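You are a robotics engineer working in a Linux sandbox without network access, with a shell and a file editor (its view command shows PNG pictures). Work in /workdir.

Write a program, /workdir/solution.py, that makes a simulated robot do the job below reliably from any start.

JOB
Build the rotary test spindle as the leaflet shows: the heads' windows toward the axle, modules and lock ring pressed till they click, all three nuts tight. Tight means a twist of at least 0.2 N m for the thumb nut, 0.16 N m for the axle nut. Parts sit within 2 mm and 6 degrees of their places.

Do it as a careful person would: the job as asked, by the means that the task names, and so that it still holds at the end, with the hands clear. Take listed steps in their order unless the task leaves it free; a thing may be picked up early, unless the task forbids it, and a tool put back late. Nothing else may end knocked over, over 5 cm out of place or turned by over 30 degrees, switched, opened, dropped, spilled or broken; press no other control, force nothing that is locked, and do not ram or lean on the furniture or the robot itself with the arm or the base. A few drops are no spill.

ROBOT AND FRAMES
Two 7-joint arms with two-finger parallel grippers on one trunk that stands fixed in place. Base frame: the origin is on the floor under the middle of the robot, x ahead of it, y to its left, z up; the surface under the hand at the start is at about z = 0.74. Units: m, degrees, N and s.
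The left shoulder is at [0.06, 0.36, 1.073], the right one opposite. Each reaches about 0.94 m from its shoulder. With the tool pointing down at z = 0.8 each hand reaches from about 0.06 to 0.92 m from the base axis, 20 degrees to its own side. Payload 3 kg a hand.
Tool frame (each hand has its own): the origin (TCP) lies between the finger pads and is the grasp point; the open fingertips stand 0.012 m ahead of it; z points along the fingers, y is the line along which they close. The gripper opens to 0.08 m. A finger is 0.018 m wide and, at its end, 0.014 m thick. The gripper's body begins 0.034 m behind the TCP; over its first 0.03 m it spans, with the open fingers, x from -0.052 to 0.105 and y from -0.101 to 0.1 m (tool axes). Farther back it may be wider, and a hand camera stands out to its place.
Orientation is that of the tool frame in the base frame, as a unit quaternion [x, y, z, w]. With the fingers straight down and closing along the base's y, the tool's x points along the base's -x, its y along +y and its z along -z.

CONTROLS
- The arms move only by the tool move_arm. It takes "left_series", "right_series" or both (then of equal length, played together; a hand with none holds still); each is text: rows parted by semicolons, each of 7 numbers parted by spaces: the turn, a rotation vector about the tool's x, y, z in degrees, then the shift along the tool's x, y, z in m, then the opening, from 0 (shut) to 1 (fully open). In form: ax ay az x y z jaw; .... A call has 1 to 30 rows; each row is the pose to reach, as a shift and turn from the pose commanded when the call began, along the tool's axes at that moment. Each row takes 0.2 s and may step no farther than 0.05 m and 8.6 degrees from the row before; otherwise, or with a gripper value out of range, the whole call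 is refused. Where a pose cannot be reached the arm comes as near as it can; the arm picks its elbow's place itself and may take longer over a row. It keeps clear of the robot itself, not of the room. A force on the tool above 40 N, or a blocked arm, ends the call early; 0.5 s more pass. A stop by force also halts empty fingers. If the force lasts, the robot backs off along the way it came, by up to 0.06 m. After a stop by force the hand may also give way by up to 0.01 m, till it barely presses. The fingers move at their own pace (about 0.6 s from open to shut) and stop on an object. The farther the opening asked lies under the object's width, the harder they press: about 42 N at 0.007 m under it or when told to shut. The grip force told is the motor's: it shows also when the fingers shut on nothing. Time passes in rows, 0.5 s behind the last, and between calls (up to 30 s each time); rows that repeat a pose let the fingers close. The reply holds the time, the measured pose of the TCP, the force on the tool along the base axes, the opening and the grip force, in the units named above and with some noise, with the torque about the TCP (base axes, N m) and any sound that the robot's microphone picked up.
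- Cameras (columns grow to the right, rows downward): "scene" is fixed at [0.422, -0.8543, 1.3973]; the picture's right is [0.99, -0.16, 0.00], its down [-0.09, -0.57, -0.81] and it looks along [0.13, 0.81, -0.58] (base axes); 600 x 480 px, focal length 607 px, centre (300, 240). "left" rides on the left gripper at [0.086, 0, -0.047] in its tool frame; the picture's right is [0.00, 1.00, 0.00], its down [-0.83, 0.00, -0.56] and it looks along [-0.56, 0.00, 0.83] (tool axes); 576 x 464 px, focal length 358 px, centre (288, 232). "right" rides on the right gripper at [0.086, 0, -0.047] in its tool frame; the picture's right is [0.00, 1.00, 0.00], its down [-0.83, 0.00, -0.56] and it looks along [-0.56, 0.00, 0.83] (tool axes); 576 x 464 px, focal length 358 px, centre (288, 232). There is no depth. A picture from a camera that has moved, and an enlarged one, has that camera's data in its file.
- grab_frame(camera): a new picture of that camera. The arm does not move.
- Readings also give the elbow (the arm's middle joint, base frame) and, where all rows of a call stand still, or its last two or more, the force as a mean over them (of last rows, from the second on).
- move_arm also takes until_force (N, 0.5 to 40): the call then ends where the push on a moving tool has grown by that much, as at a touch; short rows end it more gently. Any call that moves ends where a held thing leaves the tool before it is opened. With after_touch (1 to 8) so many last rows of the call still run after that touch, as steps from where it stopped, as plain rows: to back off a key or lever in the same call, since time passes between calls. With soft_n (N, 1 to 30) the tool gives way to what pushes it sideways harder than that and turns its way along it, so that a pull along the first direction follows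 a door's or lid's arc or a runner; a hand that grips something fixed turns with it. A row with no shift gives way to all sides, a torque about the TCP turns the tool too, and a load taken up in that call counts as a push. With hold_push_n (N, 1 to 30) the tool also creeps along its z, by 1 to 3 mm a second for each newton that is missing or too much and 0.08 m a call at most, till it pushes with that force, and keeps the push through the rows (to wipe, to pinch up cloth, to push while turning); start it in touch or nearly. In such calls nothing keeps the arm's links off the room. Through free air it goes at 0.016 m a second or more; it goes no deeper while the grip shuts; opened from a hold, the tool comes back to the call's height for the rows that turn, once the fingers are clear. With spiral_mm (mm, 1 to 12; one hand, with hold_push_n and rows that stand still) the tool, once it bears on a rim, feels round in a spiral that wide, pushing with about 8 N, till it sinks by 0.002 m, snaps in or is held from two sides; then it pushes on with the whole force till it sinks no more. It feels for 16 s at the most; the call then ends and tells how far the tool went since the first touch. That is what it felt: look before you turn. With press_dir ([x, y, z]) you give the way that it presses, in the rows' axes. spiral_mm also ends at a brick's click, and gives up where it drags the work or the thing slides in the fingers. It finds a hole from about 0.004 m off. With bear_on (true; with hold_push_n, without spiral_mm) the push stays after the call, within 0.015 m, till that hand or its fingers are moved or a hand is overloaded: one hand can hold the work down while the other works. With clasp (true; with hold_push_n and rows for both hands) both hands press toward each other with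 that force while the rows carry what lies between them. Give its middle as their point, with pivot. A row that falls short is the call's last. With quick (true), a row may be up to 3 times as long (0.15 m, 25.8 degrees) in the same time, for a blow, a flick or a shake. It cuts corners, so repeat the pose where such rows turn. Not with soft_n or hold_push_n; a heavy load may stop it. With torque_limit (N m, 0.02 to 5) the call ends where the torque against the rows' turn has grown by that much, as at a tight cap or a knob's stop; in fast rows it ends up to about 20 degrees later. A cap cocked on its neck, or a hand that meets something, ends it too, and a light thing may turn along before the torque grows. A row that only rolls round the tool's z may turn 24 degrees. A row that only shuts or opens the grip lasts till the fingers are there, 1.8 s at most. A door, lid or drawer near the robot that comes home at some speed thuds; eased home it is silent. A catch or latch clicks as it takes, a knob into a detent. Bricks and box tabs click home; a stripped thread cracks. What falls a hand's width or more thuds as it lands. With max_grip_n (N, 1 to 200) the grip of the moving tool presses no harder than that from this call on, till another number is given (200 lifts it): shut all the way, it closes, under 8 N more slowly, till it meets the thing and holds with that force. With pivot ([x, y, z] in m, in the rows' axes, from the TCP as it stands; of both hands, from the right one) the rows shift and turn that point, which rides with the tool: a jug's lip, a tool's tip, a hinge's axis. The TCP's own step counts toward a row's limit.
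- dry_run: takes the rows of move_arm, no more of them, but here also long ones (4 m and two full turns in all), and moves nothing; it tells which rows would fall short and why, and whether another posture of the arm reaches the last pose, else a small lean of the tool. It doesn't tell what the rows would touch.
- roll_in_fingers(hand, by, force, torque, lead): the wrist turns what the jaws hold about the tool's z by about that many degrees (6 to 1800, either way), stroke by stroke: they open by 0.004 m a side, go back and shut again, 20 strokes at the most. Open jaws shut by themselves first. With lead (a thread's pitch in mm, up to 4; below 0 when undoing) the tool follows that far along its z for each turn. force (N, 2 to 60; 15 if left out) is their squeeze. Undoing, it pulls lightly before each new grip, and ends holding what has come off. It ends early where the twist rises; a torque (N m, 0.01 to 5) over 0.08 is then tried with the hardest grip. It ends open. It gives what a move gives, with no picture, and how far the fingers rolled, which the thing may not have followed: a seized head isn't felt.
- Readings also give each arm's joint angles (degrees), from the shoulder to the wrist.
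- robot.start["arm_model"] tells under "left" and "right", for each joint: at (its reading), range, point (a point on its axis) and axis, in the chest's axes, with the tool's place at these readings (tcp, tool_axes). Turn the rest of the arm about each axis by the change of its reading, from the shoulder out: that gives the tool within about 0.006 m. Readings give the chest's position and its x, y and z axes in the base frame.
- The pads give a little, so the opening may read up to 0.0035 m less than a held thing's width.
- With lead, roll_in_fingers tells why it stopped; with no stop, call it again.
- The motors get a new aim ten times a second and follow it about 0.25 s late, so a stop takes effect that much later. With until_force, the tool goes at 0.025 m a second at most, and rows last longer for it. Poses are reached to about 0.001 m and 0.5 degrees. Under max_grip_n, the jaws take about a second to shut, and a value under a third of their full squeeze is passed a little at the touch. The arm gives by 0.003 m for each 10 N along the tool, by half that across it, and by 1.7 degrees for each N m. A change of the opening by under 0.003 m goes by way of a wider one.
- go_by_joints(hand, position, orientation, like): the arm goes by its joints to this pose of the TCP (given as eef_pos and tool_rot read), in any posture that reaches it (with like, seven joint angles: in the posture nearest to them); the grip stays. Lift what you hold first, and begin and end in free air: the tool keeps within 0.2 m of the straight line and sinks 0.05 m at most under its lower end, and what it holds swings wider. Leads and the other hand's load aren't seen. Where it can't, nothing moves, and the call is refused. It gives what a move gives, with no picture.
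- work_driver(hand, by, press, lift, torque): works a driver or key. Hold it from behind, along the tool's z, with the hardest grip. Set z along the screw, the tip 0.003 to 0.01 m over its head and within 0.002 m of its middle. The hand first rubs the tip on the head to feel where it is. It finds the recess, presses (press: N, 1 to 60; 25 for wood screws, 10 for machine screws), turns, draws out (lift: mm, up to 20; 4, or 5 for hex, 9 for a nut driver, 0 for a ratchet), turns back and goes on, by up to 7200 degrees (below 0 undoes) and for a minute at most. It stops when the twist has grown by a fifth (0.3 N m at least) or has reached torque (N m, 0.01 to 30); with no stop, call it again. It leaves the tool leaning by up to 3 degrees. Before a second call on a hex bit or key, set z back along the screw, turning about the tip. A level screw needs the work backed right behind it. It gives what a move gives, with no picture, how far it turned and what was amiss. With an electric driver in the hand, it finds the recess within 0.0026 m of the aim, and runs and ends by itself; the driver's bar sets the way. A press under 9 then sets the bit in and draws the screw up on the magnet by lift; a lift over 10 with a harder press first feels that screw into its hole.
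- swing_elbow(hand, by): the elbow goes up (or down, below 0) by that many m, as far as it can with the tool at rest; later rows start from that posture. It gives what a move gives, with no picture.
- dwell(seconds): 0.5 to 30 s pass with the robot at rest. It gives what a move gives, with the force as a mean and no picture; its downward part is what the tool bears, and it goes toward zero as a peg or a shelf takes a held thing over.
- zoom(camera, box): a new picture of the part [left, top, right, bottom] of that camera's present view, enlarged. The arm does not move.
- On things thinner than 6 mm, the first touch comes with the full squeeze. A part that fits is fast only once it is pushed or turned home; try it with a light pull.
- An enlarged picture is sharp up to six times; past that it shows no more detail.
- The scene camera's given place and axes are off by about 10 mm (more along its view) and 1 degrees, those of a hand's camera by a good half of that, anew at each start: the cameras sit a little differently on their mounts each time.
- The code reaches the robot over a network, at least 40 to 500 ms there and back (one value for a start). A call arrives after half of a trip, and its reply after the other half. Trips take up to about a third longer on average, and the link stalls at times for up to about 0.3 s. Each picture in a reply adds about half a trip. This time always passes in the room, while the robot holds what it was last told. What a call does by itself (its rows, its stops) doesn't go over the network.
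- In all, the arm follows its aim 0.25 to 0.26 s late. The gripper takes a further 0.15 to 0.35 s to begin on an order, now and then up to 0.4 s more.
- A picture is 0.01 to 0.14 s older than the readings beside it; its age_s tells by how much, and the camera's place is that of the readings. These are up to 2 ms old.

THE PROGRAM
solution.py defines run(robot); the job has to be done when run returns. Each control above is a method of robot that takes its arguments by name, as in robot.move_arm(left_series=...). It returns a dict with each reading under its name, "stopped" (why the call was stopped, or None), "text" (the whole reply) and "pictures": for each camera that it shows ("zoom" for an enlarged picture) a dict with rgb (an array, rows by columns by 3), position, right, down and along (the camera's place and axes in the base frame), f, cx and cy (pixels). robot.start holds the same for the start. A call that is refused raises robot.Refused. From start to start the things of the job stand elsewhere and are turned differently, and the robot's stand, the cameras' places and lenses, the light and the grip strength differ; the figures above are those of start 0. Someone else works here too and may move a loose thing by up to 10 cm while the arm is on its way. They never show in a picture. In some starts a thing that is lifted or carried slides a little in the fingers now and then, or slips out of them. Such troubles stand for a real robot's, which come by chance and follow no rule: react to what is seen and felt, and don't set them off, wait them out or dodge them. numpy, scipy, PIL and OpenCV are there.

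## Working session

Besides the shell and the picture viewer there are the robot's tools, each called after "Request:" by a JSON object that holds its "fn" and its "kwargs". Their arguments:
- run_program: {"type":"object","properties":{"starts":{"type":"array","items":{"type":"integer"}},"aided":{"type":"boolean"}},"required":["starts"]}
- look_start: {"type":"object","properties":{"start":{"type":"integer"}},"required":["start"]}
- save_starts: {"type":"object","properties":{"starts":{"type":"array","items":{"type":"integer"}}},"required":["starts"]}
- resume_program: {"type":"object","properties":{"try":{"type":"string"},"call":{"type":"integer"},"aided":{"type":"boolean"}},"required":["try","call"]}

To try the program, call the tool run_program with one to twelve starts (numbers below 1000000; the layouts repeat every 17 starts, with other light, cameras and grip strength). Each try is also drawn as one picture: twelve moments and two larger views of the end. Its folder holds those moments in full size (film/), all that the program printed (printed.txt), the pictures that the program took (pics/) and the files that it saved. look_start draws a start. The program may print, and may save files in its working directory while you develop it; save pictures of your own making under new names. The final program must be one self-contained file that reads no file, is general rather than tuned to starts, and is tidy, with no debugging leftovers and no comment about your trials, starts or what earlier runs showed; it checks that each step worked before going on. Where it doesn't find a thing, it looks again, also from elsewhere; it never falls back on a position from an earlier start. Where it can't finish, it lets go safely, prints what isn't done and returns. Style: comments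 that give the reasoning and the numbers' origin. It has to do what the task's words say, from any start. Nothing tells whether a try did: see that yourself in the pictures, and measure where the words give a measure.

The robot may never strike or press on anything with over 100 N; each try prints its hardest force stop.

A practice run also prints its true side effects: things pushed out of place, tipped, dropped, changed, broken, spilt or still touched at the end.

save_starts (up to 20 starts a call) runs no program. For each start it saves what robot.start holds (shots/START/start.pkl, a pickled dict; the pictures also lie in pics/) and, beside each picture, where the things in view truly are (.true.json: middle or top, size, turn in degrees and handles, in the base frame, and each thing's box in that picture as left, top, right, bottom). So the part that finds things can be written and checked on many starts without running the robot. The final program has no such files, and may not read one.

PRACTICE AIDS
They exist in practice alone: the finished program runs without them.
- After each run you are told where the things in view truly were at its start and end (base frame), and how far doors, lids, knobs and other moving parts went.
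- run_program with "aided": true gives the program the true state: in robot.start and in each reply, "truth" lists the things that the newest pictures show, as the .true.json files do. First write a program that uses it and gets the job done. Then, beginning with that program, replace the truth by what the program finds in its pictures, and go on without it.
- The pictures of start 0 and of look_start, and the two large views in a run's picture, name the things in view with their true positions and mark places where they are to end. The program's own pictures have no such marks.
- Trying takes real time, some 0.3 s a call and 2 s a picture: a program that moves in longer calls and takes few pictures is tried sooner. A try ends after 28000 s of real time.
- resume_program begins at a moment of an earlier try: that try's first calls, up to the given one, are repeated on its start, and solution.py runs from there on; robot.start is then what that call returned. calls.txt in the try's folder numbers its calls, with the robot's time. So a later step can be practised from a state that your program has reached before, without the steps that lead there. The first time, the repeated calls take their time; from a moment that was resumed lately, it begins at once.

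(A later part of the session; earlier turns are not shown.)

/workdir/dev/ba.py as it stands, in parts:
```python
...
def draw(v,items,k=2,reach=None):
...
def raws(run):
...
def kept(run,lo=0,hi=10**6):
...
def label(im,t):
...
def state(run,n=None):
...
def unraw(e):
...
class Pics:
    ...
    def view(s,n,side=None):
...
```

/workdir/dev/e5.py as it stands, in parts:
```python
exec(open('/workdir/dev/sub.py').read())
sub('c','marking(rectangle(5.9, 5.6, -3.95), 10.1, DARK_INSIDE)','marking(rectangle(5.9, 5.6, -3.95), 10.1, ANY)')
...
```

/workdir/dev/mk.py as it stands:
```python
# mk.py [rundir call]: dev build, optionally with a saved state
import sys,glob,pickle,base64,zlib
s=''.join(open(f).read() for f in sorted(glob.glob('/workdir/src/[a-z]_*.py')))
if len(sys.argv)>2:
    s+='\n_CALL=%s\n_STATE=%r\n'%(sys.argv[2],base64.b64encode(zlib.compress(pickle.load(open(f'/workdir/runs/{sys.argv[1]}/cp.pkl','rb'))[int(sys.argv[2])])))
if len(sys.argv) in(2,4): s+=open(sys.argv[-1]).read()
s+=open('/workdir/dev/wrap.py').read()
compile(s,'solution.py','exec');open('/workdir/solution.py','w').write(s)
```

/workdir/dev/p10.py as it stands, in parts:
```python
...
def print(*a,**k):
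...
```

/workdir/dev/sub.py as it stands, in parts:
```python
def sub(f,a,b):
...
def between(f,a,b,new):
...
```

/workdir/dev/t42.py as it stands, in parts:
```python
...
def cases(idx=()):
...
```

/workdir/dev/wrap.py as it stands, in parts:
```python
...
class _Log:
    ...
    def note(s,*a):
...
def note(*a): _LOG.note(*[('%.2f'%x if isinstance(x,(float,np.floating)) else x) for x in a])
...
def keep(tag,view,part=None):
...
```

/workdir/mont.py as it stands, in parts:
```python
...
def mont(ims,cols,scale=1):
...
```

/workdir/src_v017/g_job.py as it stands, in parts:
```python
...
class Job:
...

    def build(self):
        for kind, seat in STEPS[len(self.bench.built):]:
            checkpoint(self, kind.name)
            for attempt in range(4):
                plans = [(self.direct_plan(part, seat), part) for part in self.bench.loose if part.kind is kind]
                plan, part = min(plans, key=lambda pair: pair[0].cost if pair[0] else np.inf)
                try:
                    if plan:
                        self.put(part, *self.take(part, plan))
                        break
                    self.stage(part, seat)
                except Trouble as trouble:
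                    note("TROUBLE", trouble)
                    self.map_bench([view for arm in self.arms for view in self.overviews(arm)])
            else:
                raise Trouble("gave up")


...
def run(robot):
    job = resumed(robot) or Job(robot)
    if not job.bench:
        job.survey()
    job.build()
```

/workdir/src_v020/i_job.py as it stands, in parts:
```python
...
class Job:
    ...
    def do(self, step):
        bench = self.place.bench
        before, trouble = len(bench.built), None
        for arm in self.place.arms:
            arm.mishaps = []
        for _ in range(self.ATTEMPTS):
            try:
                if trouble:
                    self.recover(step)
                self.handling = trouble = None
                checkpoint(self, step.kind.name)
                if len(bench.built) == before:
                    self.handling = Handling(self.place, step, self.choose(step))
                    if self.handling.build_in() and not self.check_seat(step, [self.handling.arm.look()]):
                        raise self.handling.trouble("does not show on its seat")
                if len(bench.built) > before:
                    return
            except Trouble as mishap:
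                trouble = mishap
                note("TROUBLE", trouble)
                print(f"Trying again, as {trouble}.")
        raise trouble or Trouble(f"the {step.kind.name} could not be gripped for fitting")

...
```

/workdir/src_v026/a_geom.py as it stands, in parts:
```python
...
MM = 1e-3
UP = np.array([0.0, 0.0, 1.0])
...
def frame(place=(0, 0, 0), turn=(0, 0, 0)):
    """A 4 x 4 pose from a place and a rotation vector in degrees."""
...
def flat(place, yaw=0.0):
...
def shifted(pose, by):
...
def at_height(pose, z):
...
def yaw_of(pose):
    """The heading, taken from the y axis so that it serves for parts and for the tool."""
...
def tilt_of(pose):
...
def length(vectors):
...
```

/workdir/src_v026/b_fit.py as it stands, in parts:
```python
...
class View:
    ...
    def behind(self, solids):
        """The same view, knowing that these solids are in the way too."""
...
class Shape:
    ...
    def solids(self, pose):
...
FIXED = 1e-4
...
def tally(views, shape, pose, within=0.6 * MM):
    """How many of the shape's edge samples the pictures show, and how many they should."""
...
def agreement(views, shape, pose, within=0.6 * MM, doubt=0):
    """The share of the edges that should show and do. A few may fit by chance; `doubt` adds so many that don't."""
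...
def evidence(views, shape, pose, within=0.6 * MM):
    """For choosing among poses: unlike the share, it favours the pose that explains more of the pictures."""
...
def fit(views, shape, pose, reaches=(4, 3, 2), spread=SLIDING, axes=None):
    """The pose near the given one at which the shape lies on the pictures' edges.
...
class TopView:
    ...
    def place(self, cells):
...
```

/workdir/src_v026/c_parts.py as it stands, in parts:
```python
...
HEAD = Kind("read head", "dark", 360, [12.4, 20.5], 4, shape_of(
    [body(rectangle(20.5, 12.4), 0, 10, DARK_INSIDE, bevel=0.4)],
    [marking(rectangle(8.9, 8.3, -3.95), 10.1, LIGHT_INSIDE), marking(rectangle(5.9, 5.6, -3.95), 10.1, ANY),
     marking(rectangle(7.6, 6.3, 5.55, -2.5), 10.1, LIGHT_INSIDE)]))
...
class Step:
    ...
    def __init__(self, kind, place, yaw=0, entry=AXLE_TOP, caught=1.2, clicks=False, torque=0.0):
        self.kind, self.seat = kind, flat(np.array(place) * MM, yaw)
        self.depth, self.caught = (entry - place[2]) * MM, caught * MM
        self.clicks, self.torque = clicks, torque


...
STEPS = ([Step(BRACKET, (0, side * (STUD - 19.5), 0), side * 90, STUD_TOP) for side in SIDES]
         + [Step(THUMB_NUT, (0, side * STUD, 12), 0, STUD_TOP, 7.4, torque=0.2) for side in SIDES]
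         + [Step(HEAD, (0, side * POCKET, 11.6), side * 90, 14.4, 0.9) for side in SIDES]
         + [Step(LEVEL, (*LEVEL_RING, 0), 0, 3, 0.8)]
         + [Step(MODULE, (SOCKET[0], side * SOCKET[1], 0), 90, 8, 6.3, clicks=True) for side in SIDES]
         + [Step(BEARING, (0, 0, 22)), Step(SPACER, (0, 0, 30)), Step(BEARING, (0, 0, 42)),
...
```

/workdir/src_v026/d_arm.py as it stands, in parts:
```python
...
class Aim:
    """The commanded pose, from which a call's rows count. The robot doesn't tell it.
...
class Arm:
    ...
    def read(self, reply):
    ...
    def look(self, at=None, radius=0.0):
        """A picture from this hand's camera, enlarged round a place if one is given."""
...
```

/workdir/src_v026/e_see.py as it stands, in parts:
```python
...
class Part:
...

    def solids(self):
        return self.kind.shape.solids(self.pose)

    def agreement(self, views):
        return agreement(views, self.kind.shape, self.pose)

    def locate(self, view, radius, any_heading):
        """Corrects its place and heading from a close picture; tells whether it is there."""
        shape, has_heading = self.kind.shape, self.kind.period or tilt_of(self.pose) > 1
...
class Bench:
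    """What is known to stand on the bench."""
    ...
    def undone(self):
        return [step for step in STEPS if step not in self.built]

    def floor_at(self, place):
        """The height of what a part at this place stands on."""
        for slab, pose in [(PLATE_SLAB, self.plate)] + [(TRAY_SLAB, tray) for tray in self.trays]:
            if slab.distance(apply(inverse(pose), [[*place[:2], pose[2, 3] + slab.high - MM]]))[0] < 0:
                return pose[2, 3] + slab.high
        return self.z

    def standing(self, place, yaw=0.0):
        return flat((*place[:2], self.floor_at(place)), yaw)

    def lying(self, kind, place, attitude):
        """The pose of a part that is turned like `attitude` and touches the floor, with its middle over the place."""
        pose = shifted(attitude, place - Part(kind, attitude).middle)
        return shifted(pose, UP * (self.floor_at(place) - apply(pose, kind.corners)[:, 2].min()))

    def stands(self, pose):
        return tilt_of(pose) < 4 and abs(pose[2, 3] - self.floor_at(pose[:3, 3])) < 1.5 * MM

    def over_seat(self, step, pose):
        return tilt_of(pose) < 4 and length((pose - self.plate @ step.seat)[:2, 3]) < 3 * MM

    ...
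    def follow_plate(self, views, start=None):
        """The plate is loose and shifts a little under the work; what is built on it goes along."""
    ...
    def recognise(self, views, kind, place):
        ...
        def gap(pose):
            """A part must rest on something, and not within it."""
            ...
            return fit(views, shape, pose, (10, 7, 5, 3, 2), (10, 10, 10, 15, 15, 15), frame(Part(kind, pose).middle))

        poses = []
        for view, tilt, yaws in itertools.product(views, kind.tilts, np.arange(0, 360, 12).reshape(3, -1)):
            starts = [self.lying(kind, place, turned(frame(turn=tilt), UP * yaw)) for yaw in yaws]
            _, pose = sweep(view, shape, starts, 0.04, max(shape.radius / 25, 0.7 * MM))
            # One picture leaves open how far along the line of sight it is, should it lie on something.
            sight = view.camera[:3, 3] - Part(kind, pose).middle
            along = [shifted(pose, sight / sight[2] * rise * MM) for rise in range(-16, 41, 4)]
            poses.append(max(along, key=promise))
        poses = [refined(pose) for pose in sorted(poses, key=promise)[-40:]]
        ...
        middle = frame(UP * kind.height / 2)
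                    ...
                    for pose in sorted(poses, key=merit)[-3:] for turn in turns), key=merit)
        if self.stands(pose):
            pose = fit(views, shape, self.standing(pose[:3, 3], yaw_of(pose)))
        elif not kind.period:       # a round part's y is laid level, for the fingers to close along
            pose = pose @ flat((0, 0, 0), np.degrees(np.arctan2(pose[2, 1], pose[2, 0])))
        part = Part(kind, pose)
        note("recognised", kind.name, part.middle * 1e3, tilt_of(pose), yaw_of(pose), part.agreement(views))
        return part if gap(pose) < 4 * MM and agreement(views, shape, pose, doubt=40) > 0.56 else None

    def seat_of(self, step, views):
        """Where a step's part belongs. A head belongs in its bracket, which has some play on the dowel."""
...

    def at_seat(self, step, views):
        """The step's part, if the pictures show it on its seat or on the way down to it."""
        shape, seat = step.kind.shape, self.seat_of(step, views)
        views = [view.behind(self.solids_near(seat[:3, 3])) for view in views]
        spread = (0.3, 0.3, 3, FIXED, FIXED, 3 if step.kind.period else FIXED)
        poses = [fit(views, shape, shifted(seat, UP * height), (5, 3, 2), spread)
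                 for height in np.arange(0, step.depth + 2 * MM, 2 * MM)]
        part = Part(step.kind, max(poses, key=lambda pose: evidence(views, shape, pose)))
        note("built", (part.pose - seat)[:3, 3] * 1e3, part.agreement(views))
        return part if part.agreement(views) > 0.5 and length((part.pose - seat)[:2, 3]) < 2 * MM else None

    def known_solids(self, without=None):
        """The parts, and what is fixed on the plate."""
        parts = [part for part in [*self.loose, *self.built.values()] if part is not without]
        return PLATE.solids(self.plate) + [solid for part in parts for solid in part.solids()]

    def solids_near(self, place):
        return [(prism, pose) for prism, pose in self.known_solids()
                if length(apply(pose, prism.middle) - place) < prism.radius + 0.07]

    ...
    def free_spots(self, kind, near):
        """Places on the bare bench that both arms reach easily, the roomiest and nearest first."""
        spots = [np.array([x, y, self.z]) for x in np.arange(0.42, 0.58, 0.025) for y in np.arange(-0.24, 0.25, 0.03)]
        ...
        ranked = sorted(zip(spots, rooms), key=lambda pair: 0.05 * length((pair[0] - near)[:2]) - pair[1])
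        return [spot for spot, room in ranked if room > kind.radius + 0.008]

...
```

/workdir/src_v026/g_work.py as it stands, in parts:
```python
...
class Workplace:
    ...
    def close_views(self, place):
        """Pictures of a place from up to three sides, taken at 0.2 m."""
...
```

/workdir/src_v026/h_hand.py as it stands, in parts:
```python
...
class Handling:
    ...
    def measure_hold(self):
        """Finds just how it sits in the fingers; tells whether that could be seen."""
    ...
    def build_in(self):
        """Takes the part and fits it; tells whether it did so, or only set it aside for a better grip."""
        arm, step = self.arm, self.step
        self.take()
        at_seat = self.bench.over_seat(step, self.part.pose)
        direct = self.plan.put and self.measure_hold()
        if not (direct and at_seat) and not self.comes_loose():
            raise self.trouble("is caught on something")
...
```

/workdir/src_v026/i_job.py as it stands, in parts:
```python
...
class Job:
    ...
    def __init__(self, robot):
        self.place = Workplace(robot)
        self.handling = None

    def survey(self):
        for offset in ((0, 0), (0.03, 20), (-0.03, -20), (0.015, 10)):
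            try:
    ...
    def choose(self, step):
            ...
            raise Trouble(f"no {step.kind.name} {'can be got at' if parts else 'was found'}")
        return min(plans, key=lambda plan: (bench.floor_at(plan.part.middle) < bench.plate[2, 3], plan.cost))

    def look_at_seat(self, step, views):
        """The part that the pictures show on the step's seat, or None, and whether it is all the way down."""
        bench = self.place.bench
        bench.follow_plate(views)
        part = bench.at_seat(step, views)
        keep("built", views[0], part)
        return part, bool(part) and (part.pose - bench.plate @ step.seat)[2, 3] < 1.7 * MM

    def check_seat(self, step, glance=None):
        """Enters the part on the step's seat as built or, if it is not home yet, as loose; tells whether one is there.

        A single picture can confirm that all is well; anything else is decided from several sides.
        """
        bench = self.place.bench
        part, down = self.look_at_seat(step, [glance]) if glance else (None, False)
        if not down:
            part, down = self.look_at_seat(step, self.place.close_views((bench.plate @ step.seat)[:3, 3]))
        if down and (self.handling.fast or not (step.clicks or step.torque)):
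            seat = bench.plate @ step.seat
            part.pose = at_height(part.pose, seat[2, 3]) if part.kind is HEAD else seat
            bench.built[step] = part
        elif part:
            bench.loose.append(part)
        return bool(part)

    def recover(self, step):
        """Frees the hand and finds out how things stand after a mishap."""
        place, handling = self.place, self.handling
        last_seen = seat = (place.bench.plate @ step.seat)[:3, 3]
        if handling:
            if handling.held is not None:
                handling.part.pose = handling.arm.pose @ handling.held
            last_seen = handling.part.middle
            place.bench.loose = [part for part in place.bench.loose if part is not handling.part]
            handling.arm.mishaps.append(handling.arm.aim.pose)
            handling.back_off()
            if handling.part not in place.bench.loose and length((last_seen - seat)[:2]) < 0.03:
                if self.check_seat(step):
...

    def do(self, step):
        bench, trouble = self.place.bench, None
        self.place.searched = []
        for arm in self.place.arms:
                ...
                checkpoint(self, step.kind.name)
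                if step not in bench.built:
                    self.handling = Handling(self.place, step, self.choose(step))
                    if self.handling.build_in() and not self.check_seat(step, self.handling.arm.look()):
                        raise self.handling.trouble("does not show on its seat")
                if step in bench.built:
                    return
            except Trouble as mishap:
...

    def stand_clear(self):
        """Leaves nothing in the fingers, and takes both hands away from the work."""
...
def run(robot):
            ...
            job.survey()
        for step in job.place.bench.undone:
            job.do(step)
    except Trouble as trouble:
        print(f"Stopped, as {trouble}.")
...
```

```bash
cd /workdir; cat > dev/t43.py <<'E'
exec(open('/workdir/dev/t42.py').read())
for i,run,n,b,vs in cases():
    o=[]
    for s,p in b.built.items():
        if s.clicks or s.torque: continue
        views=[v.behind(b.known_solids(without=p)) for v in vs]
        h,e=tally(views,p.kind.shape,fit(views,p.kind.shape,p.pose,(5,3,2),(1,1,1,FIXED,FIXED,3)))
        if e>20: o.append('%s %.2f/%d'%(p.kind.name.split()[-1][:4],h/e,e))
    print(i,b.undone[0].kind.name.split()[-1],'|',' '.join(o))
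E
python3 dev/t43.py | awk 'NR%2==0 || NR>63 && NR<72'
```

```text
1 level | brac 0.98/47 brac 0.90/201 head 0.88/612
3 head | brac 0.76/147 brac 0.88/266 head 0.89/424
5 spacer | brac 0.84/219 brac 0.94/204 head 0.95/618 head 0.97/618 leve 0.86/359 bear 0.93/345
7 bracket | 
9 nut | brac 0.99/70 brac 0.73/338
11 module | brac 0.86/218 head 0.92/618
13 module | brac 0.88/221 head 0.97/612 leve 0.91/149
15 bearing | brac 0.86/219 brac 0.84/222 head 0.94/612 head 0.93/640 leve 0.83/318 bear 0.54/189 spac 0.06/95
17 bracket | 
19 head | brac 0.73/275 brac 0.81/170
21 bearing | brac 0.75/219 brac 0.83/220 head 0.91/618 head 0.95/646 leve 0.86/332
23 nut | brac 0.46/79 brac 0.64/86 head 0.85/26 leve 0.84/327 hub 0.38/456 disc 0.87/292
25 bracket | 
27 head | brac 0.76/133 brac 0.73/277 head 0.89/581
29 spacer | brac 0.80/221 brac 0.82/230 head 0.93/612 head 0.94/640 leve 0.84/317 bear 0.62/344
31 ring | brac 0.69/90 brac 0.54/79 head 0.82/45 leve 0.84/304 hub 1.00/458 disc 0.74/414
33 bracket | 
35 head | brac 0.79/270 brac 0.88/186
37 spacer | brac 0.75/219 brac 0.84/206 head 0.92/612 head 0.93/640 leve 0.86/313 bear 0.69/343
39 nut | brac 0.78/87 brac 0.59/81 head 0.61/67 leve 0.86/297 hub 0.34/458 disc 0.90/288
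41 nut | brac 1.00/49 brac 0.77/351
43 module | brac 0.85/220 brac 1.00/26 head 0.93/612
45 ring | brac 0.65/69 brac 0.75/75 head 0.55/44 leve 0.76/356 hub 1.00/461 disc 0.74/418
47 nut | brac 0.80/44 brac 0.76/344
49 spacer | brac 0.81/216 brac 0.86/205 head 0.94/618 head 0.96/612 leve 0.83/348 bear 0.93/344
51 disc | brac 0.37/194 brac 0.39/179 head 0.62/608 head 0.61/569 leve 0.72/348 hub 0.65/623
53 nut | brac 0.67/330 brac 0.97/98
55 module | brac 0.78/204 head 0.95/618
57 bearing | brac 0.77/220 brac 0.84/213 head 0.93/612 head 0.92/632 leve 0.84/331 bear 0.59/191 spac 0.00/79
59 bracket | brac 0.84/83
61 module | brac 0.86/211 brac 1.00/23 head 0.94/618
63 module | brac 0.74/220 head 0.91/612 leve 0.91/150
64 bearing | brac 0.80/220 brac 0.83/197 head 0.87/612 head 0.94/612 leve 0.85/343
65 hub | brac 0.67/199 brac 0.74/189 head 0.60/612 head 0.83/611 leve 0.85/344 bear 0.28/107 bear 0.24/413
66 hub | brac 0.70/201 brac 0.76/193 head 0.59/618 head 0.81/616 leve 0.86/340 bear 0.26/106 bear 0.24/414
67 hub | brac 0.85/201 brac 0.89/190 head 0.87/618 head 0.95/611 leve 0.86/342 bear 0.36/92 bear 0.28/418
68 hub | brac 0.83/206 brac 0.80/188 head 0.87/618 head 0.92/616 leve 0.86/344 bear 0.36/100 bear 0.29/416
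69 hub | brac 0.81/200 brac 0.84/187 head 0.87/612 head 0.95/611 leve 0.87/344 bear 0.36/96 bear 0.23/418
70 hub | brac 0.82/207 brac 0.84/189 head 0.88/618 head 0.94/616 leve 0.85/342 bear 0.36/101 bear 0.22/417
71 hub | brac 0.83/200 brac 0.86/187 head 0.90/612 head 0.94/611 leve 0.85/343 bear 0.42/92 bear 0.28/419
73 hub | brac 0.81/201 brac 0.85/187 head 0.88/618 head 0.94/616 leve 0.86/342 bear 0.35/88 bear 0.24/418
75 hub | brac 0.77/207 brac 0.87/190 head 0.87/618 head 0.92/616 leve 0.87/341 bear 0.35/100 bear 0.24/417
77 nut | brac 0.75/330 brac 0.97/68
79 head | brac 0.77/266 brac 0.97/193
81 hub | brac 0.76/201 brac 0.87/197 head 0.89/618 head 0.89/628 leve 0.85/338 bear 0.12/116 bear 0.51/411
83 nut | brac 0.64/77 brac 0.76/78 head 0.78/23 leve 0.83/327 hub 0.39/462 disc 0.88/291
85 nut | brac 0.79/344 brac 0.91/69
87 module | brac 1.00/31 brac 0.86/213 head 0.97/612 leve 0.87/196
```

```bash
cd /workdir; grep -a "STAGE\|=====\|TROUBLE\|seen" runs/026_start32/log.txt | awk '/checkpoint 849/{p=1} p' | cut -c1-110 | head -42; python3 - <<'E'
exec(open('/workdir/dev/ba.py').read())
ims=[]
for k in kept('026_start32',965,1312):
    if (k[1] in('built',) and k[0]<=994) or k[1] in('seen','shut','over') and k[0]>1239: ims.append(label(draw(k[2],[],1),f'{k[1]} {k[0]}'))
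cv2.imwrite('/workdir/v/a.jpg',mont(ims,4,0.6))
E
```

```text
   # ===== ball bearing checkpoint 849
   # seen ball bearing 1.00 [-0.85 -0.32 -0.  ] [ 752.83 -180.03  740.1 ] 0.08
   # seen ball bearing 1.00 [ 0.2   0.07 -0.  ] [ 753.03 -179.95  740.1 ] 0.08
   # ===== over checkpoint 863
   # TROUBLE the ball bearing did not find its guide
   # STAGE [ 0.47 -0.06  0.74] 0.00 0
   # ===== ball bearing checkpoint 914
   # seen ball bearing 0.84 [-0.07 -0.17 -0.  ] [ 608.07 -119.55  777.78] -70.58
   # seen ball bearing 0.77 [0.17 0.2  0.  ] [ 608.24 -119.34  777.78] -64.89
   # ===== over checkpoint 922
   # ===== bearing spacer checkpoint 929
   # seen bearing spacer 0.90 [-0.48  0.4  -0.  ] [ 431.47 -122.74  740.1 ] 2.26
   # seen bearing spacer 0.95 [-0.1  -0.03  0.  ] [ 431.37 -122.77  740.1 ] 2.26
   # ===== over checkpoint 941
   # ===== ball bearing checkpoint 948
   # seen ball bearing 1.00 [-0.38 -0.03 -0.  ] [470.16 -59.75 740.1 ] 0.27
   # seen ball bearing 1.00 [-0.06 -0.29 -0.  ] [470.1  -60.04 740.1 ] 0.27
   # ===== over checkpoint 960
   # ===== spindle hub checkpoint 968
   # seen spindle hub 0.92 [-1.2  -0.23 -0.  ] [ 762.78 -469.21  740.1 ] -0.56
   # seen spindle hub 0.96 [ 0.11 -0.14 -0.  ] [ 762.89 -469.35  740.1 ] -0.56
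   # ===== over checkpoint 980
   # TROUBLE DROP
   # ===== spindle hub checkpoint 1028
   # seen spindle hub 0.66 [-0.09 -0.06 -0.  ] [ 608.3  -120.12  801.78] -80.87
   # seen spindle hub 0.52 [-0.1   0.25  0.  ] [ 608.19 -119.86  801.78] -80.65
   # TROUBLE the spindle hub is not where it was
   # ===== spindle hub checkpoint 1112
   # TROUBLE no spindle hub was found
   # ===== spindle hub checkpoint 1172
   # TROUBLE no spindle hub was found
   # ===== spindle hub checkpoint 1239
   # TROUBLE no spindle hub was found
   # ===== spindle hub checkpoint 1267
   # seen spindle hub 0.91 [ 0.17  0.06 -0.  ] [ 608.08 -120.16  801.81] -80.57
   # seen spindle hub 0.77 [-0.24 -0.15 -0.  ] [ 607.84 -120.3   801.81] -81.49
   # STAGE [ 0.45 -0.09  0.74] -23.65 0
   # ===== spindle hub checkpoint 1282
   # seen spindle hub 0.90 [ 0.57 -0.15 -0.  ] [445.57 -90.15 740.1 ] -120.00
   # seen spindle hub 0.95 [-0.06 -0.56 -0.  ] [445.51 -90.72 740.1 ] -120.00
   # ===== over checkpoint 1296
   # TROUBLE the spindle hub does not show on its seat
```

View /workdir/v/a.jpg

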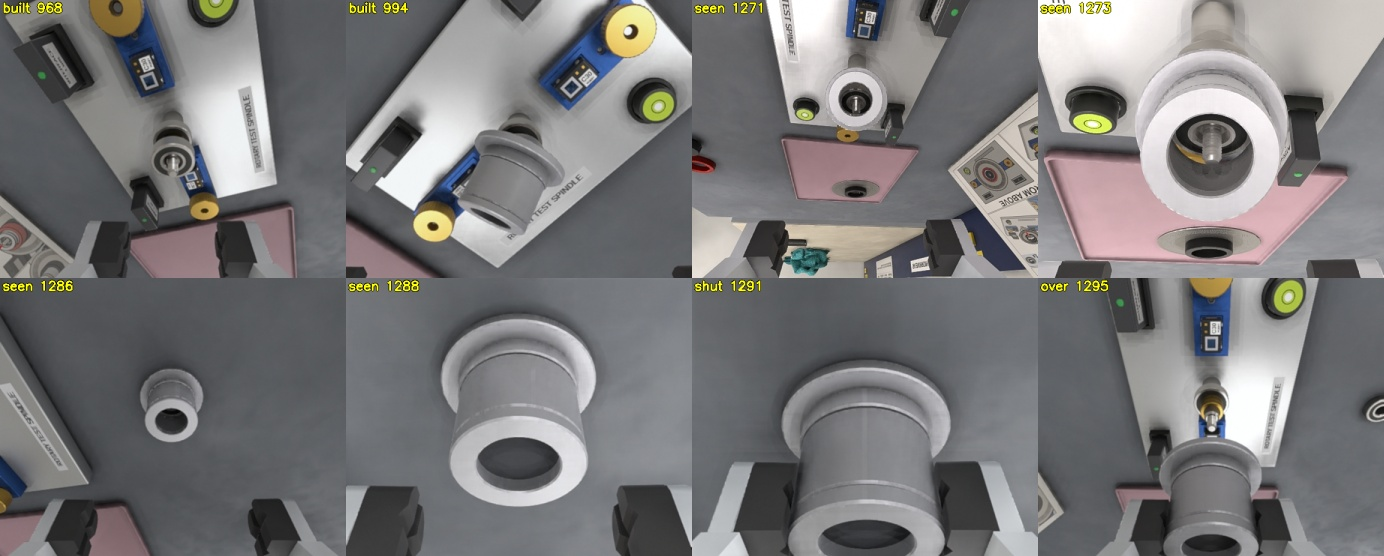

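```bash
cd /workdir; cat dev/sub.py; cat dev/final.py; cat dev/wrap.py; python3 - <<'E'
exec(open('dev/sub.py').read())
between('e','    def at_seat(self, step, views):','    def known_solids(self','''    def at_seat(self, step, views):
        """The step's part, if the pictures show it on its seat, on the way down to it or cocked on its guide."""
        kind, seat = step.kind, self.seat_of(step, views)
        views = [view.behind(self.solids_near(seat[:3, 3])) for view in views]
        starts = [Part(kind, shifted(seat, UP * height)) for height in np.arange(0, step.depth + 4 * MM, 2 * MM)]

        def best(reaches, spread):
            poses = [fit(views, kind.shape, start.pose, reaches, spread, frame(start.middle)) for start in starts]
            return Part(kind, max(poses, key=lambda pose: evidence(views, kind.shape, pose)))

        turn = 3 if kind.period else FIXED
        square = best((5, 3, 2), (0.3, 0.3, 3, FIXED, FIXED, turn))
        cocked = best((12, 8, 5, 3, 2), (5, 5, 5, 10, 10, 3 * turn))
        # The freer fit always agrees a little better, by up to 0.06 where the part does sit square.
        part = cocked.levelled() if cocked.agreement(views) > square.agreement(views) + 0.08 else square
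        note("built", (part.pose - seat)[:3, 3] * 1e3, part.agreement(views), tilt_of(part.pose))
        return part if part.agreement(views) > 0.5 else None

''')
sub('e','''    def solids(self):
        return self.kind.shape.solids(self.pose)
''','''    def solids(self):
        return self.kind.shape.solids(self.pose)

    def levelled(self):
        """The same part; if it is round, with its y laid level for the fingers to close along."""
        turn = 0 if self.kind.period else np.degrees(np.arctan2(self.pose[2, 1], self.pose[2, 0]))
        return Part(self.kind, self.pose @ flat((0, 0, 0), turn))
''')
sub('e','''        if self.stands(pose):
            pose = fit(views, shape, self.standing(pose[:3, 3], yaw_of(pose)))
        elif not kind.period:       # a round part's y is laid level, for the fingers to close along
            pose = pose @ flat((0, 0, 0), np.degrees(np.arctan2(pose[2, 1], pose[2, 0])))
        part = Part(kind, pose)
        note("recognised", kind.name, part.middle * 1e3, tilt_of(pose), yaw_of(pose), part.agreement(views))
        return part if gap(pose) < 4 * MM and agreement(views, shape, pose, doubt=40) > 0.56 else None
''','''        part = Part(kind, pose).levelled()
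        if self.stands(pose):
            part.pose = fit(views, shape, self.standing(pose[:3, 3], yaw_of(pose)))
        note("recognised", kind.name, part.middle * 1e3, tilt_of(part.pose), yaw_of(part.pose), part.agreement(views))
        return part if gap(part.pose) < 4 * MM and agreement(views, shape, part.pose, doubt=40) > 0.56 else None
''')
sub('e','''        return [step for step in STEPS if step not in self.built]

''','''        return [step for step in STEPS if step not in self.built]

    @property
    def next_step(self):
        return next(iter(self.undone), None)

    @property
    def unsecured(self):
        """The finished steps whose parts are neither fastened nor under a later part."""
        done = [step for step in STEPS if step in self.built]
        return [step for index, step in enumerate(done)
                if not step.fastens and not any(later.covers(step) for later in done[index + 1:])]

    def on_plate(self, part):
        return self.floor_at(part.middle) >= self.plate[2, 3]

    def lies_clear(self, kind):
        """Whether all parts of this kind that are not built in are known to lie off the plate."""
        needed = sum(step.kind is kind for step in self.undone)
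        return sum(part.kind is kind and not self.on_plate(part) for part in self.loose) >= needed

''')
sub('c','''        self.clicks, self.torque = clicks, torque
''','''        self.clicks, self.torque, self.fastens = clicks, torque, clicks or torque > 0

    def covers(self, other):
        return length((self.seat - other.seat)[:2, 3]) < max(self.kind.radius, other.kind.radius)
''')
sub('i','''        self.handling = None

    def survey''','''        self.handling = None
        self.shaken = False     # whether there has been a mishap since the work was last looked over

    def survey''')
sub('i','(bench.floor_at(plan.part.middle) < bench.plate[2, 3], plan.cost)','(not bench.on_plate(plan.part), plan.cost)')
between('i','    def look_at_seat(self','    def recover(self','''    def look_at_seat(self, step, views):
        """The part that the pictures show on the step's seat, or None, and whether it is square and all the way down."""
        bench = self.place.bench
        bench.follow_plate(views)
        part = bench.at_seat(step, views)
        keep("built", views[0], part)
        if not part:
            return None, False
        return part, bench.over_seat(step, part.pose) and (part.pose - bench.plate @ step.seat)[2, 3] < 1.7 * MM

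    def check_seat(self, step, views=None):
        """Enters the part on the step's seat as built or, if it is not home yet, as loose; tells whether one is there.

        Pictures that are at hand can confirm that all is well; anything else is decided from several sides.
        """
        bench = self.place.bench
        part, down = self.look_at_seat(step, views) if views else (None, False)
        if not down:
            part, down = self.look_at_seat(step, self.place.close_views((bench.plate @ step.seat)[:3, 3]))
        if down and (not step.fastens or self.handling.fast):
            seat = bench.plate @ step.seat
            part.pose = at_height(part.pose, seat[2, 3]) if part.kind is HEAD else seat
            bench.built[step] = part
        elif part:
            bench.loose.append(part)
        return bool(part)

    def look_over(self):
        """A falling part may knock another off its seat, and one that is lifted off may drag another along."""
        bench = self.place.bench
        views = bench.unsecured and self.place.close_views(bench.plate[:3, 3])
        for step in bench.unsecured:
            del bench.built[step]
            self.check_seat(step, views)
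        self.shaken = False

''')
sub('i','''        place, handling = self.place, self.handling
''','''        place, handling, self.shaken = self.place, self.handling, True
''')
sub('i','''    def do(self, step):
''','''    def do(self, step):
        """Works on a step till it is done, or till an earlier one turns out to need doing again."""
''')
sub('i','''                if step not in bench.built:
''','''                if self.shaken and bench.lies_clear(step.kind):
                    self.look_over()
                if step is bench.next_step:
''')
sub('i','''                if step in bench.built:
''','''                if step is not bench.next_step:
''')
sub('i','''        for step in job.place.bench.undone:
            job.do(step)
''','''        job.build()
''')
sub('i','''    def stand_clear(self):''','''    def build(self):
        for _ in range(2 * len(STEPS)):
            if step := self.place.bench.next_step:
                self.do(step)

    def stand_clear(self):''')
E
```

```text
def sub(f,a,b):
    f='/workdir/src/'+[x for x in __import__('os').listdir('/workdir/src') if x.startswith(f+'_')][0]
    s=open(f).read();assert s.count(a)==1,(f,a,s.count(a));open(f,'w').write(s.replace(a,b))
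def between(f,a,b,new):
    f='/workdir/src/'+[x for x in __import__('os').listdir('/workdir/src') if x.startswith(f+'_')][0]
    s=open(f).read();assert s.count(a)==1,(f,a,s.count(a));i=s.index(a);j=s.index(b,i+1) if b else len(s);open(f,'w').write(s[:i]+new+s[j:])
# builds the self-contained program without the development hooks
import glob,re,ast
s=''.join(open(f).read() for f in sorted(glob.glob('/workdir/src/[a-z]_*.py')))
s=''.join(l for l in s.splitlines(True) if not re.match(r'\s*(note|keep|checkpoint|checkpoint_over)\(',l) and '# DEV' not in l)
for a,b in (('resumed(robot) or ',''),('        if not job.place.bench:\n            job.survey()\n','        job.survey()\n'),
            ('        missing = self.find_parts(views, [step.kind for step in self.undone])\n        return missing\n','        return self.find_parts(views, [step.kind for step in self.undone])\n'),
            ('        found = self.part.locate(view, radius, any_heading)\n        if not found:\n','        if not self.part.locate(view, radius, any_heading):\n'),
            ('        part = Part(kind, pose)\n        return part if','        return Part(kind, pose) if'),
            ('        reached = arm.send(','        return arm.send('),('        return reached\n','')):
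    assert s.count(a)==1,a;s=s.replace(a,b)
tree=ast.parse(s);open('/workdir/solution.py','w').write(s)
for i,l in enumerate(s.split('\n'),1):
    if len(l)>120: print(i,l)
words=re.findall(r'[A-Za-z_]\w*',s)
names={n.name for n in ast.walk(tree) if isinstance(n,(ast.FunctionDef,ast.ClassDef))}|{n.id for n in ast.walk(tree) if isinstance(n,ast.Name) and isinstance(n.ctx,ast.Store)}|{n.attr for n in ast.walk(tree) if isinstance(n,ast.Attribute) and isinstance(n.ctx,ast.Store)}
used={n.id for n in ast.walk(tree) if isinstance(n,ast.Name) and isinstance(n.ctx,ast.Load)}|{n.attr for n in ast.walk(tree) if isinstance(n,ast.Attribute) and isinstance(n.ctx,ast.Load)}
import builtins
args={a.arg for n in ast.walk(tree) if isinstance(n,ast.arguments) for a in n.args+n.kwonlyargs+[x for x in(n.vararg,n.kwarg) if x]}
print('unused',names-used,'undefined',{n.id for n in ast.walk(tree) if isinstance(n,ast.Name)}-names-args-set(dir(builtins)),len(s.split('\n')),'lines')


# ---- development harness
import time as _time, pickle as _pickle, traceback as _tb
_STD=('stopped','text','clock','truth','pictures','chest position','chest axes','taken')
class _Log:
    def __init__(s,robot):
        s._r=robot;s.start=robot.start;s.Refused=robot.Refused;s.n=0;s.f=open('log.txt','w');s.truth=robot.start.get('truth')
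        globals()['_LOG']=s
    def note(s,*a):
        print('   #',*a,file=s.f);s.f.flush()
    def __getattr__(s,name):
        fn=getattr(s._r,name)
        def call(**kw):
            s.n+=1
            k2={k:(('%d:'%(v.count(';')+1))+' '.join('%.4g'%(float(x)*(1e3 if 2<i<6 else 1)) for i,x in enumerate(v.split(';')[-1].split())) if k.endswith('series') else (np.round(v,3).tolist() if isinstance(v,(list,float)) else v)) for k,v in kw.items()}
            try: r=fn(**kw)
            except Exception as e:
                print(s.n,name,k2,'REFUSED',e,file=s.f);s.f.flush();raise
            if 'truth' in r: s.truth=r['truth']
            side='left' if ('left_series' in kw or kw.get('hand')=='left') else 'right' if ('right_series' in kw or kw.get('hand')=='right') else s.__dict__.get('side','left')
            s.side=side
            ex=[l for l in r['text'].split('\n') if not l.startswith(('left_','right_','chest','clock','taken')) and 'joints allow' not in l and 'of its own' not in l]
            o=''
            if side+'_eef_pos' in r:
                from scipy.spatial.transform import Rotation as _R
                M=_R.from_quat(r[side+'_tool_rot']).as_matrix()
                o='t=%s p=%s yaw=%.1f z=%s F=%s T=%s w=%.1f g=%s q=%s'%(r.get('clock'),np.round(np.array(r[side+'_eef_pos'])*1e3,1).tolist(),np.degrees(np.arctan2(-M[0,1],M[1,1])),np.degrees(M[:2,2]).round(1).tolist(),r[side+'_force'],r[side+'_ft_torque'],r[side+'_gripper_width']*1e3,r[side+'_grasp_force'],[round(q) for q in r[side+'_joint angles']])
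            print(s.n,name,' '.join('%s=%s'%(k.replace('_series',''),v) for k,v in k2.items()),'->',o.replace(', ',','),'STOP' if r['stopped'] else '',' | '.join(ex).replace("the force on the tool changed by as much as was asked; the commanded pose now lies on the row's line, as far along as the tool got",'touch'),file=s.f);s.f.flush()
            return r
        return call
np.set_printoptions(precision=2,suppress=True,linewidth=200)
def note(*a): _LOG.note(*[('%.2f'%x if isinstance(x,(float,np.floating)) else x) for x in a])
NOTHING=None;_CP={}
def keep(tag,view,part=None):
    d={k:v for k,v in view.__dict__.items() if k not in('smooth','hiding','explained')};d['rgb']=d['rgb'].astype(np.uint8)
    d['hiding']=[(p.__dict__,q) for p,q in view.hiding]
    with open('kept.pkl','ab') as f: _pickle.dump([(_LOG.n,tag,d,part and part.kind.name,part and part.pose)],f)
class _P(_pickle.Pickler):
    def persistent_id(s,o):
        if isinstance(o,_Log): return 'robot'
        if isinstance(o,View): return 'CNOTHING'
        if isinstance(o,Kind): return 'K'+o.name
        if isinstance(o,Step): return 'S%d'%STEPS.index(o)
        if o is CAMERA: return 'CCAMERA'
        if isinstance(o,type) and globals().get(o.__name__) is o and o is not Rotation: return 'C'+o.__name__
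class _U(_pickle.Unpickler):
    def persistent_load(s,i):
        return _LOG if i=='robot' else STEPS[int(i[1:])] if i[0]=='S' else globals()[i[1:]] if i[0]=='C' else [k for k in KINDS if k.name==i[1:]][0]
def checkpoint(job,name):
    import io
    b=io.BytesIO();d=job.__dict__;globals()['_JOB']=job
    _P(b).dump(d);_CP[_LOG.n]=b.getvalue();_pickle.dump(_CP,open('cp.pkl','wb'));note('=====',name,'checkpoint',_LOG.n)
def checkpoint_over(h,home): h.home=home;checkpoint(_JOB,'over')
def resumed(robot):
    if '_STATE' not in globals(): return None
    import io,base64,zlib
    job=Job.__new__(Job);job.__dict__=_U(io.BytesIO(zlib.decompress(base64.b64decode(_STATE)))).load();_LOG.n=_CALL
    return job
_run=run
def run(robot):
    t=_time.time()
    try: _run(_Log(robot))
    except Exception as e: _LOG.note(_tb.format_exc());print("DEV CRASH",repr(e))
    finally: _LOG.note('real time',round(_time.time()-t),'cpu',round(_time.process_time()),'MB',__import__('resource').getrusage(0).ru_maxrss//1000)
```

```bash
cd /workdir; python3 - <<'E'
exec(open('dev/sub.py').read())
sub('e','range(-16, 41, 4)','range(-16, 53, 4)')
s=open('dev/final.py').read()
s=s.replace("""            ('        part = Part(kind, pose)\\n        return part if','        return Part(kind, pose) if'),\n""","")
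open('dev/final.py','w').write(s)
E
cat > dev/t44.py <<'E'
exec(open('/workdir/dev/t42.py').read())
class P: pass
j=Job.__new__(Job);j.place=P()
o=[]
for i,run,n,b,vs in cases():
    j.place.bench=b;step=b.next_step
    part,down=j.look_at_seat(step,vs)
    o.append('%d %s %s'%(i,step.kind.name.split()[-1][:4],'-' if not part else 'DOWN' if down else 'z%.1f t%.0f'%((part.pose-b.plate@step.seat)[2,3]/MM,tilt_of(part.pose))))
    if not part and length(step.seat[:2,3])<0.01:
        for s in b.unsecured:
            p=b.built.pop(s);o[-1]+=' [%s %s]'%(s.kind.name.split()[-1][:4],j.look_at_seat(s,vs)[1]);b.built[s]=p
print('; '.join(o))
# single glances
tot=0
for d in sorted(glob.glob('runs/025_*')):
    run=d[5:];last=None
    for r in raws(run):
        if r[1]=='built' and not(last and last[1]=='close' and last[0]==r[0]):
            b=j.place.bench=state(run,r[0]-1)['place'].bench;step=b.next_step;v=unraw(r)
            part,down=j.look_at_seat(step,[v]);tot+=1
            if not down: print(run,r[0],step.kind.name,part and ((part.pose-b.plate@step.seat)[:3,3]/MM,tilt_of(part.pose)))
        last=r
print(tot)
E
time python3 dev/t44.py
```

```text
0 head -; 1 leve -; 2 disc - [head True] [head True] [leve True] [hub True]; 3 head -; 4 modu -; 5 spac - [head True] [head True] [leve True] [bear True]; 6 modu -; 7 brac -; 8 modu -; 9 nut DOWN; 10 head DOWN; 11 modu DOWN; 12 modu DOWN; 13 modu z2.2 t14; 14 spac DOWN; 15 bear DOWN; 16 nut DOWN; 17 brac z11.1 t15; 18 nut z6.0 t0; 19 head DOWN; 20 modu -; 21 bear DOWN; 22 hub DOWN; 23 nut DOWN; 24 brac -; 25 brac DOWN; 26 nut z5.8 t0; 27 head DOWN; 28 leve DOWN; 29 spac DOWN; 30 hub DOWN; 31 ring DOWN; 32 ring DOWN; 33 brac z10.7 t18; 34 nut z5.8 t0; 35 head DOWN; 36 modu z7.5 t0; 37 spac DOWN; 38 hub DOWN; 39 nut z2.1 t0; 40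 nut DOWN; 41 nut DOWN; 42 leve z1.7 t9; 43 modu z7.3 t0; 44 hub DOWN; 45 ring DOWN; 46 nut z5.5 t0; 47 nut z5.6 t0; 48 modu z7.1 t0; 49 spac - [head True] [head True] [leve True] [bear True]; 50 spac DOWN; 51 disc DOWN; 52 brac DOWN; 53 nut DOWN; 54 head DOWN; 55 modu z3.7 t14; 56 bear DOWN; 57 bear z3.5 t18; 58 bear z3.6 t18; 59 brac z12.4 t22; 60 nut DOWN; 61 modu -; 62 modu -; 63 modu -; 64 bear z23.4 t19; 65 hub - [head True] [head True] [leve True] [bear False]; 66 hub - [head True] [head True] [leve True] [bear False]; 67 hub - [head True] [head True] [leve True] [bear False]; 68 hub - [head True] [head True] [leve True] [bear False]; 69 hub - [head True] [head True] [leve True] [bear False]; 70 hub - [head True] [head True] [leve True] [bear False]; 71 hub - [head True] [head True] [leve True] [bear False]; 72 hub - [head True] [head True] [leve True] [bear False]; 73 hub - [head True] [head True] [leve True] [bear False]; 74 hub - [head True] [head True] [leve True] [bear False]; 75 hub - [head True] [head True] [leve True] [bear False]; 76 hub - [head True] [head True] [leve True] [bear False]; 77 nut z3.9 t0; 78 nut z5.8 t0; 79 head DOWN; 80 modu z4.8 t18; 81 hub DOWN; 82 disc DOWN; 83 nut z5.9 t0; 84 brac DOWN; 85 nut DOWN; 86 head DOWN; 87 modu z7.4 t6
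025_start17 502 interface module (array([2.34 , 7.345, 5.401]), np.float64(5.5806350212005675))
025_start17 523 interface module (array([-0.863,  7.264,  5.284]), np.float64(3.956343944524953))
025_start23 406 interface module (array([-0.431,  4.231,  3.928]), np.float64(12.54662487480815))
025_start24 418 interface module (array([-0.272, -7.867,  5.708]), np.float64(6.105944041244799))
025_start24 587 spindle hub (array([ 0.521,  2.973, -2.207]), np.float64(1.8997221711463563))
025_start36 796 lock ring (array([ 0.951,  2.331, -0.933]), np.float64(13.860572391305451))
147
real	4m32.493s
user	4m25.497s
sys	0m1.895s
```

```bash
cd /workdir; python3 - <<'E'
exec(open('dev/sub.py').read())
between('e','''        square = best((5, 3, 2)''','''        note("built"''','''        part = best((5, 3, 2), (0.3, 0.3, 3, FIXED, FIXED, turn))
        if len(views) > 1:
            cocked = best((12, 8, 5, 3, 2), (5, 5, 5, 10, 10, 3 * turn)).levelled()
            # A freer fit always agrees a little better, so it counts only where it is clearly so.
            if cocked.agreement(views) > part.agreement(views) + 0.08:
                part = cocked
''')
E
cat > dev/p11.py <<'E'

_build=Job.build
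def _b(self):
    self.shaken=True
    for arm in self.place.arms:
        arm.read(arm.robot.start);arm.aim=Aim(arm.pose);arm.opening=0 if arm.width<4*MM else arm.width
    _odd=Bench.odd_places
    Bench.odd_places=lambda s,views,first,kind:_odd(s,views,views,kind)
    if self.handling:
        self.handling.held=None;self.handling.part.pose=self.place.bench.plate@self.handling.step.seat
        try: self.recover(self.handling.step)
        except Trouble as t: note('TROUBLE',t)
    for _ in range(3):
        if step:=self.place.bench.next_step: self.do(step)
Job.build=_b
E
grep -a "checkpoint" runs/026_start31/log.txt | grep -A2 589;grep -a "checkpoint" runs/026_start28/log.txt | grep -A2 457; python3 dev/mk.py 026_start31 603 dev/p11.py
```

```text
   # ===== ball bearing checkpoint 589
   # ===== over checkpoint 603
   # ===== ball bearing checkpoint 617
   # ===== bubble level checkpoint 457
   # ===== over checkpoint 472
   # ===== bubble level checkpoint 486
```

Request:
{"fn": "resume_program", "kwargs": {"try": "026_start31", "call": 611}}

```text
start 31: the program ran to its end; ended at 1240 s after 49 calls; force stops 0; side effects: none; picture: runs/027_start31/film.png
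truly, at the start (base frame, m): head bracket middle [0.403, 0.051, 0.747], turned -26.0 degrees; read head middle [0.499, -0.038, 0.745], turned 41.0 degrees; ball bearing middle [0.349, -0.242, 0.744], turned 49.0 degrees; head bracket middle [0.57, 0.386, 0.747], turned -79.0 degrees; read head middle [0.548, 0.319, 0.749], turned 118.0 degrees; ball bearing middle [0.758, -0.379, 0.744], turned -104.0 degrees; bubble level middle [0.816, 0.133, 0.746], turned 122.0 degrees; bearing spacer middle [0.426, 0.0, 0.746], turned 124.0 degrees; spindle hub middle [0.653, -0.528, 0.757], turned 24.0 degrees; code disc middle [0.616, -0.372, 0.75], turned -22.0 degrees; thumb nut middle [0.462, 0.292, 0.747], turned -1.0 degrees; interface module middle [0.576, 0.209, 0.76], turned -72.0 degrees; thumb nut middle [0.752, 0.199, 0.747], turned 27.0 degrees; interface module middle [0.475, 0.101, 0.756], turned -21.0 degrees; lock ring middle [0.413, -0.301, 0.745], turned -166.0 degrees; axle nut middle [0.718, -0.178, 0.749], turned 148.0 degrees
truly, at the end (base frame, m): head bracket middle [0.608, -0.009, 0.763], turned 92.0 degrees; read head middle [0.608, -0.025, 0.773], turned 92.0 degrees; ball bearing middle [0.608, -0.07, 0.782], turned 42.0 degrees; head bracket middle [0.609, -0.131, 0.763], turned -87.0 degrees; read head middle [0.608, -0.115, 0.773], turned -87.0 degrees; ball bearing middle [0.608, -0.07, 0.802], turned 45.0 degrees; bubble level middle [0.561, -0.136, 0.762], turned 57.0 degrees; bearing spacer middle [0.608, -0.07, 0.792], turned 110.0 degrees; spindle hub middle [0.653, -0.528, 0.757], turned 24.0 degrees; code disc middle [0.616, -0.372, 0.75], turned -22.0 degrees; thumb nut middle [0.607, 0.01, 0.775], turned 93.0 degrees; interface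 module middle [0.657, -0.004, 0.772], turned -89.0 degrees; thumb nut middle [0.609, -0.15, 0.775], turned 60.0 degrees; interface module middle [0.659, -0.136, 0.772], turned -89.0 degrees; lock ring middle [0.413, -0.301, 0.745], turned -166.0 degrees; axle nut middle [0.718, -0.178, 0.749], turned 148.0 degrees
DEV CRASH TypeError("'View' object is not iterable")
```

```bash
cd /workdir; python3 - <<'E'
exec(open('dev/sub.py').read())
sub('i','self.check_seat(step, self.handling.arm.look())','self.check_seat(step, [self.handling.arm.look()])')
s=open('dev/p11.py').read().replace("    if self.handling:","    if self.handling and _CALL!=1282:");open('dev/p11.py','w').write(s)
E
python3 dev/mk.py 026_start32 1282 dev/p11.py
```

```text
(no output)
```

Request:
{"fn": "resume_program", "kwargs": {"try": "026_start32", "call": 1282}}

```text
start 32: the program ran to its end; ended at 5091 s after 716 calls; force stops 0; side effects: none; picture: runs/028_start32/film.png
truly, at the start (base frame, m): head bracket middle [0.365, 0.142, 0.747], turned -96.0 degrees; read head middle [0.704, 0.046, 0.749], turned -135.0 degrees; ball bearing middle [0.623, -0.339, 0.748], turned 17.0 degrees; head bracket middle [0.835, 0.187, 0.747], turned 57.0 degrees; read head middle [0.508, 0.299, 0.745], turned -2.0 degrees; ball bearing middle [0.753, -0.18, 0.744], turned 8.0 degrees; bubble level middle [0.777, 0.258, 0.746], turned 154.0 degrees; bearing spacer middle [0.431, -0.123, 0.746], turned 124.0 degrees; spindle hub middle [0.763, -0.469, 0.757], turned -171.0 degrees; code disc middle [0.655, -0.46, 0.75], turned -90.0 degrees; thumb nut middle [0.683, 0.189, 0.751], turned 3.0 degrees; interface module middle [0.568, 0.319, 0.756], turned 78.0 degrees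; thumb nut middle [0.63, 0.264, 0.751], turned -70.0 degrees; interface module middle [0.651, 0.364, 0.756], turned 110.0 degrees; lock ring middle [0.369, -0.378, 0.745], turned 6.0 degrees; axle nut middle [0.386, -0.308, 0.749], turned -37.0 degrees
truly, at the end (base frame, m): head bracket middle [0.607, -0.059, 0.763], turned 91.0 degrees; read head middle [0.609, -0.164, 0.773], turned -89.0 degrees; ball bearing middle [0.608, -0.119, 0.782], turned 46.0 degrees; head bracket middle [0.609, -0.18, 0.763], turned -89.0 degrees; read head middle [0.607, -0.074, 0.773], turned 91.0 degrees; ball bearing middle [0.446, -0.09, 0.744], turned 24.0 degrees; bubble level middle [0.561, -0.186, 0.762], turned 64.0 degrees; bearing spacer middle [0.608, -0.119, 0.792], turned 113.0 degrees; spindle hub middle [0.446, -0.09, 0.757], turned -179.0 degrees; code disc middle [0.655, -0.46, 0.75], turned -90.0 degrees; thumb nut middle [0.609, -0.199, 0.775], turned 90.0 degrees; interface module middle [0.657, -0.052, 0.772], turned 91.0 degrees; thumb nut middle [0.607, -0.039, 0.775], turned 15.0 degrees; interface module middle [0.659, -0.184, 0.772], turned 91.0 degrees; lock ring middle [0.369, -0.378, 0.745], turned 6.0 degrees; axle nut middle [0.386, -0.308, 0.749], turned -37.0 degrees
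Trying again, as no ball bearing was found.
Trying again, as no ball bearing was found.
Trying again, as no ball bearing was found.
Trying again, as no ball bearing was found.
Trying again, as no ball bearing was found.
Trying again, as no ball bearing was found.
Trying again, as no ball bearing was found.
Trying again, as no ball bearing was found.
Trying again, as no ball bearing was found.
Trying again, as no ball bearing was found.
Trying again, as no ball bearing was found.
Trying again, as no ball bearing was found.
Stopped, as no ball bearing was found.
Not fitted: ball bearing, spindle hub, code disc, lock ring, axle nut.
```

```bash
cd /workdir; python3 - <<'E'
exec(open('dev/sub.py').read())
sub('i','                if step is bench.next_step:\n','                if step not in bench.built:\n')
sub('h','''        direct = self.plan.put and self.measure_hold()
''','''        # If an earlier part has gone missing, this one is only moved on: it may hide the other.
        direct = step is self.bench.next_step and self.plan.put and self.measure_hold()
''')
sub('h','tells whether it did so, or only set it aside for a better grip.','tells whether it did so, or only set it aside, as for a better grip.')
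sub('e','''        """Places on the bare bench that both arms reach easily, the roomiest and nearest first."""''','''        """Other places on the bare bench that both arms reach easily, the roomiest and nearest first."""''')
sub('e','if room > kind.radius + 0.008]','if room > kind.radius + 0.008 and length((spot - near)[:2]) > 0.06]')
E
python3 dev/mk.py 026_start32 1282 dev/p11.py
```

```text
(no output)
```

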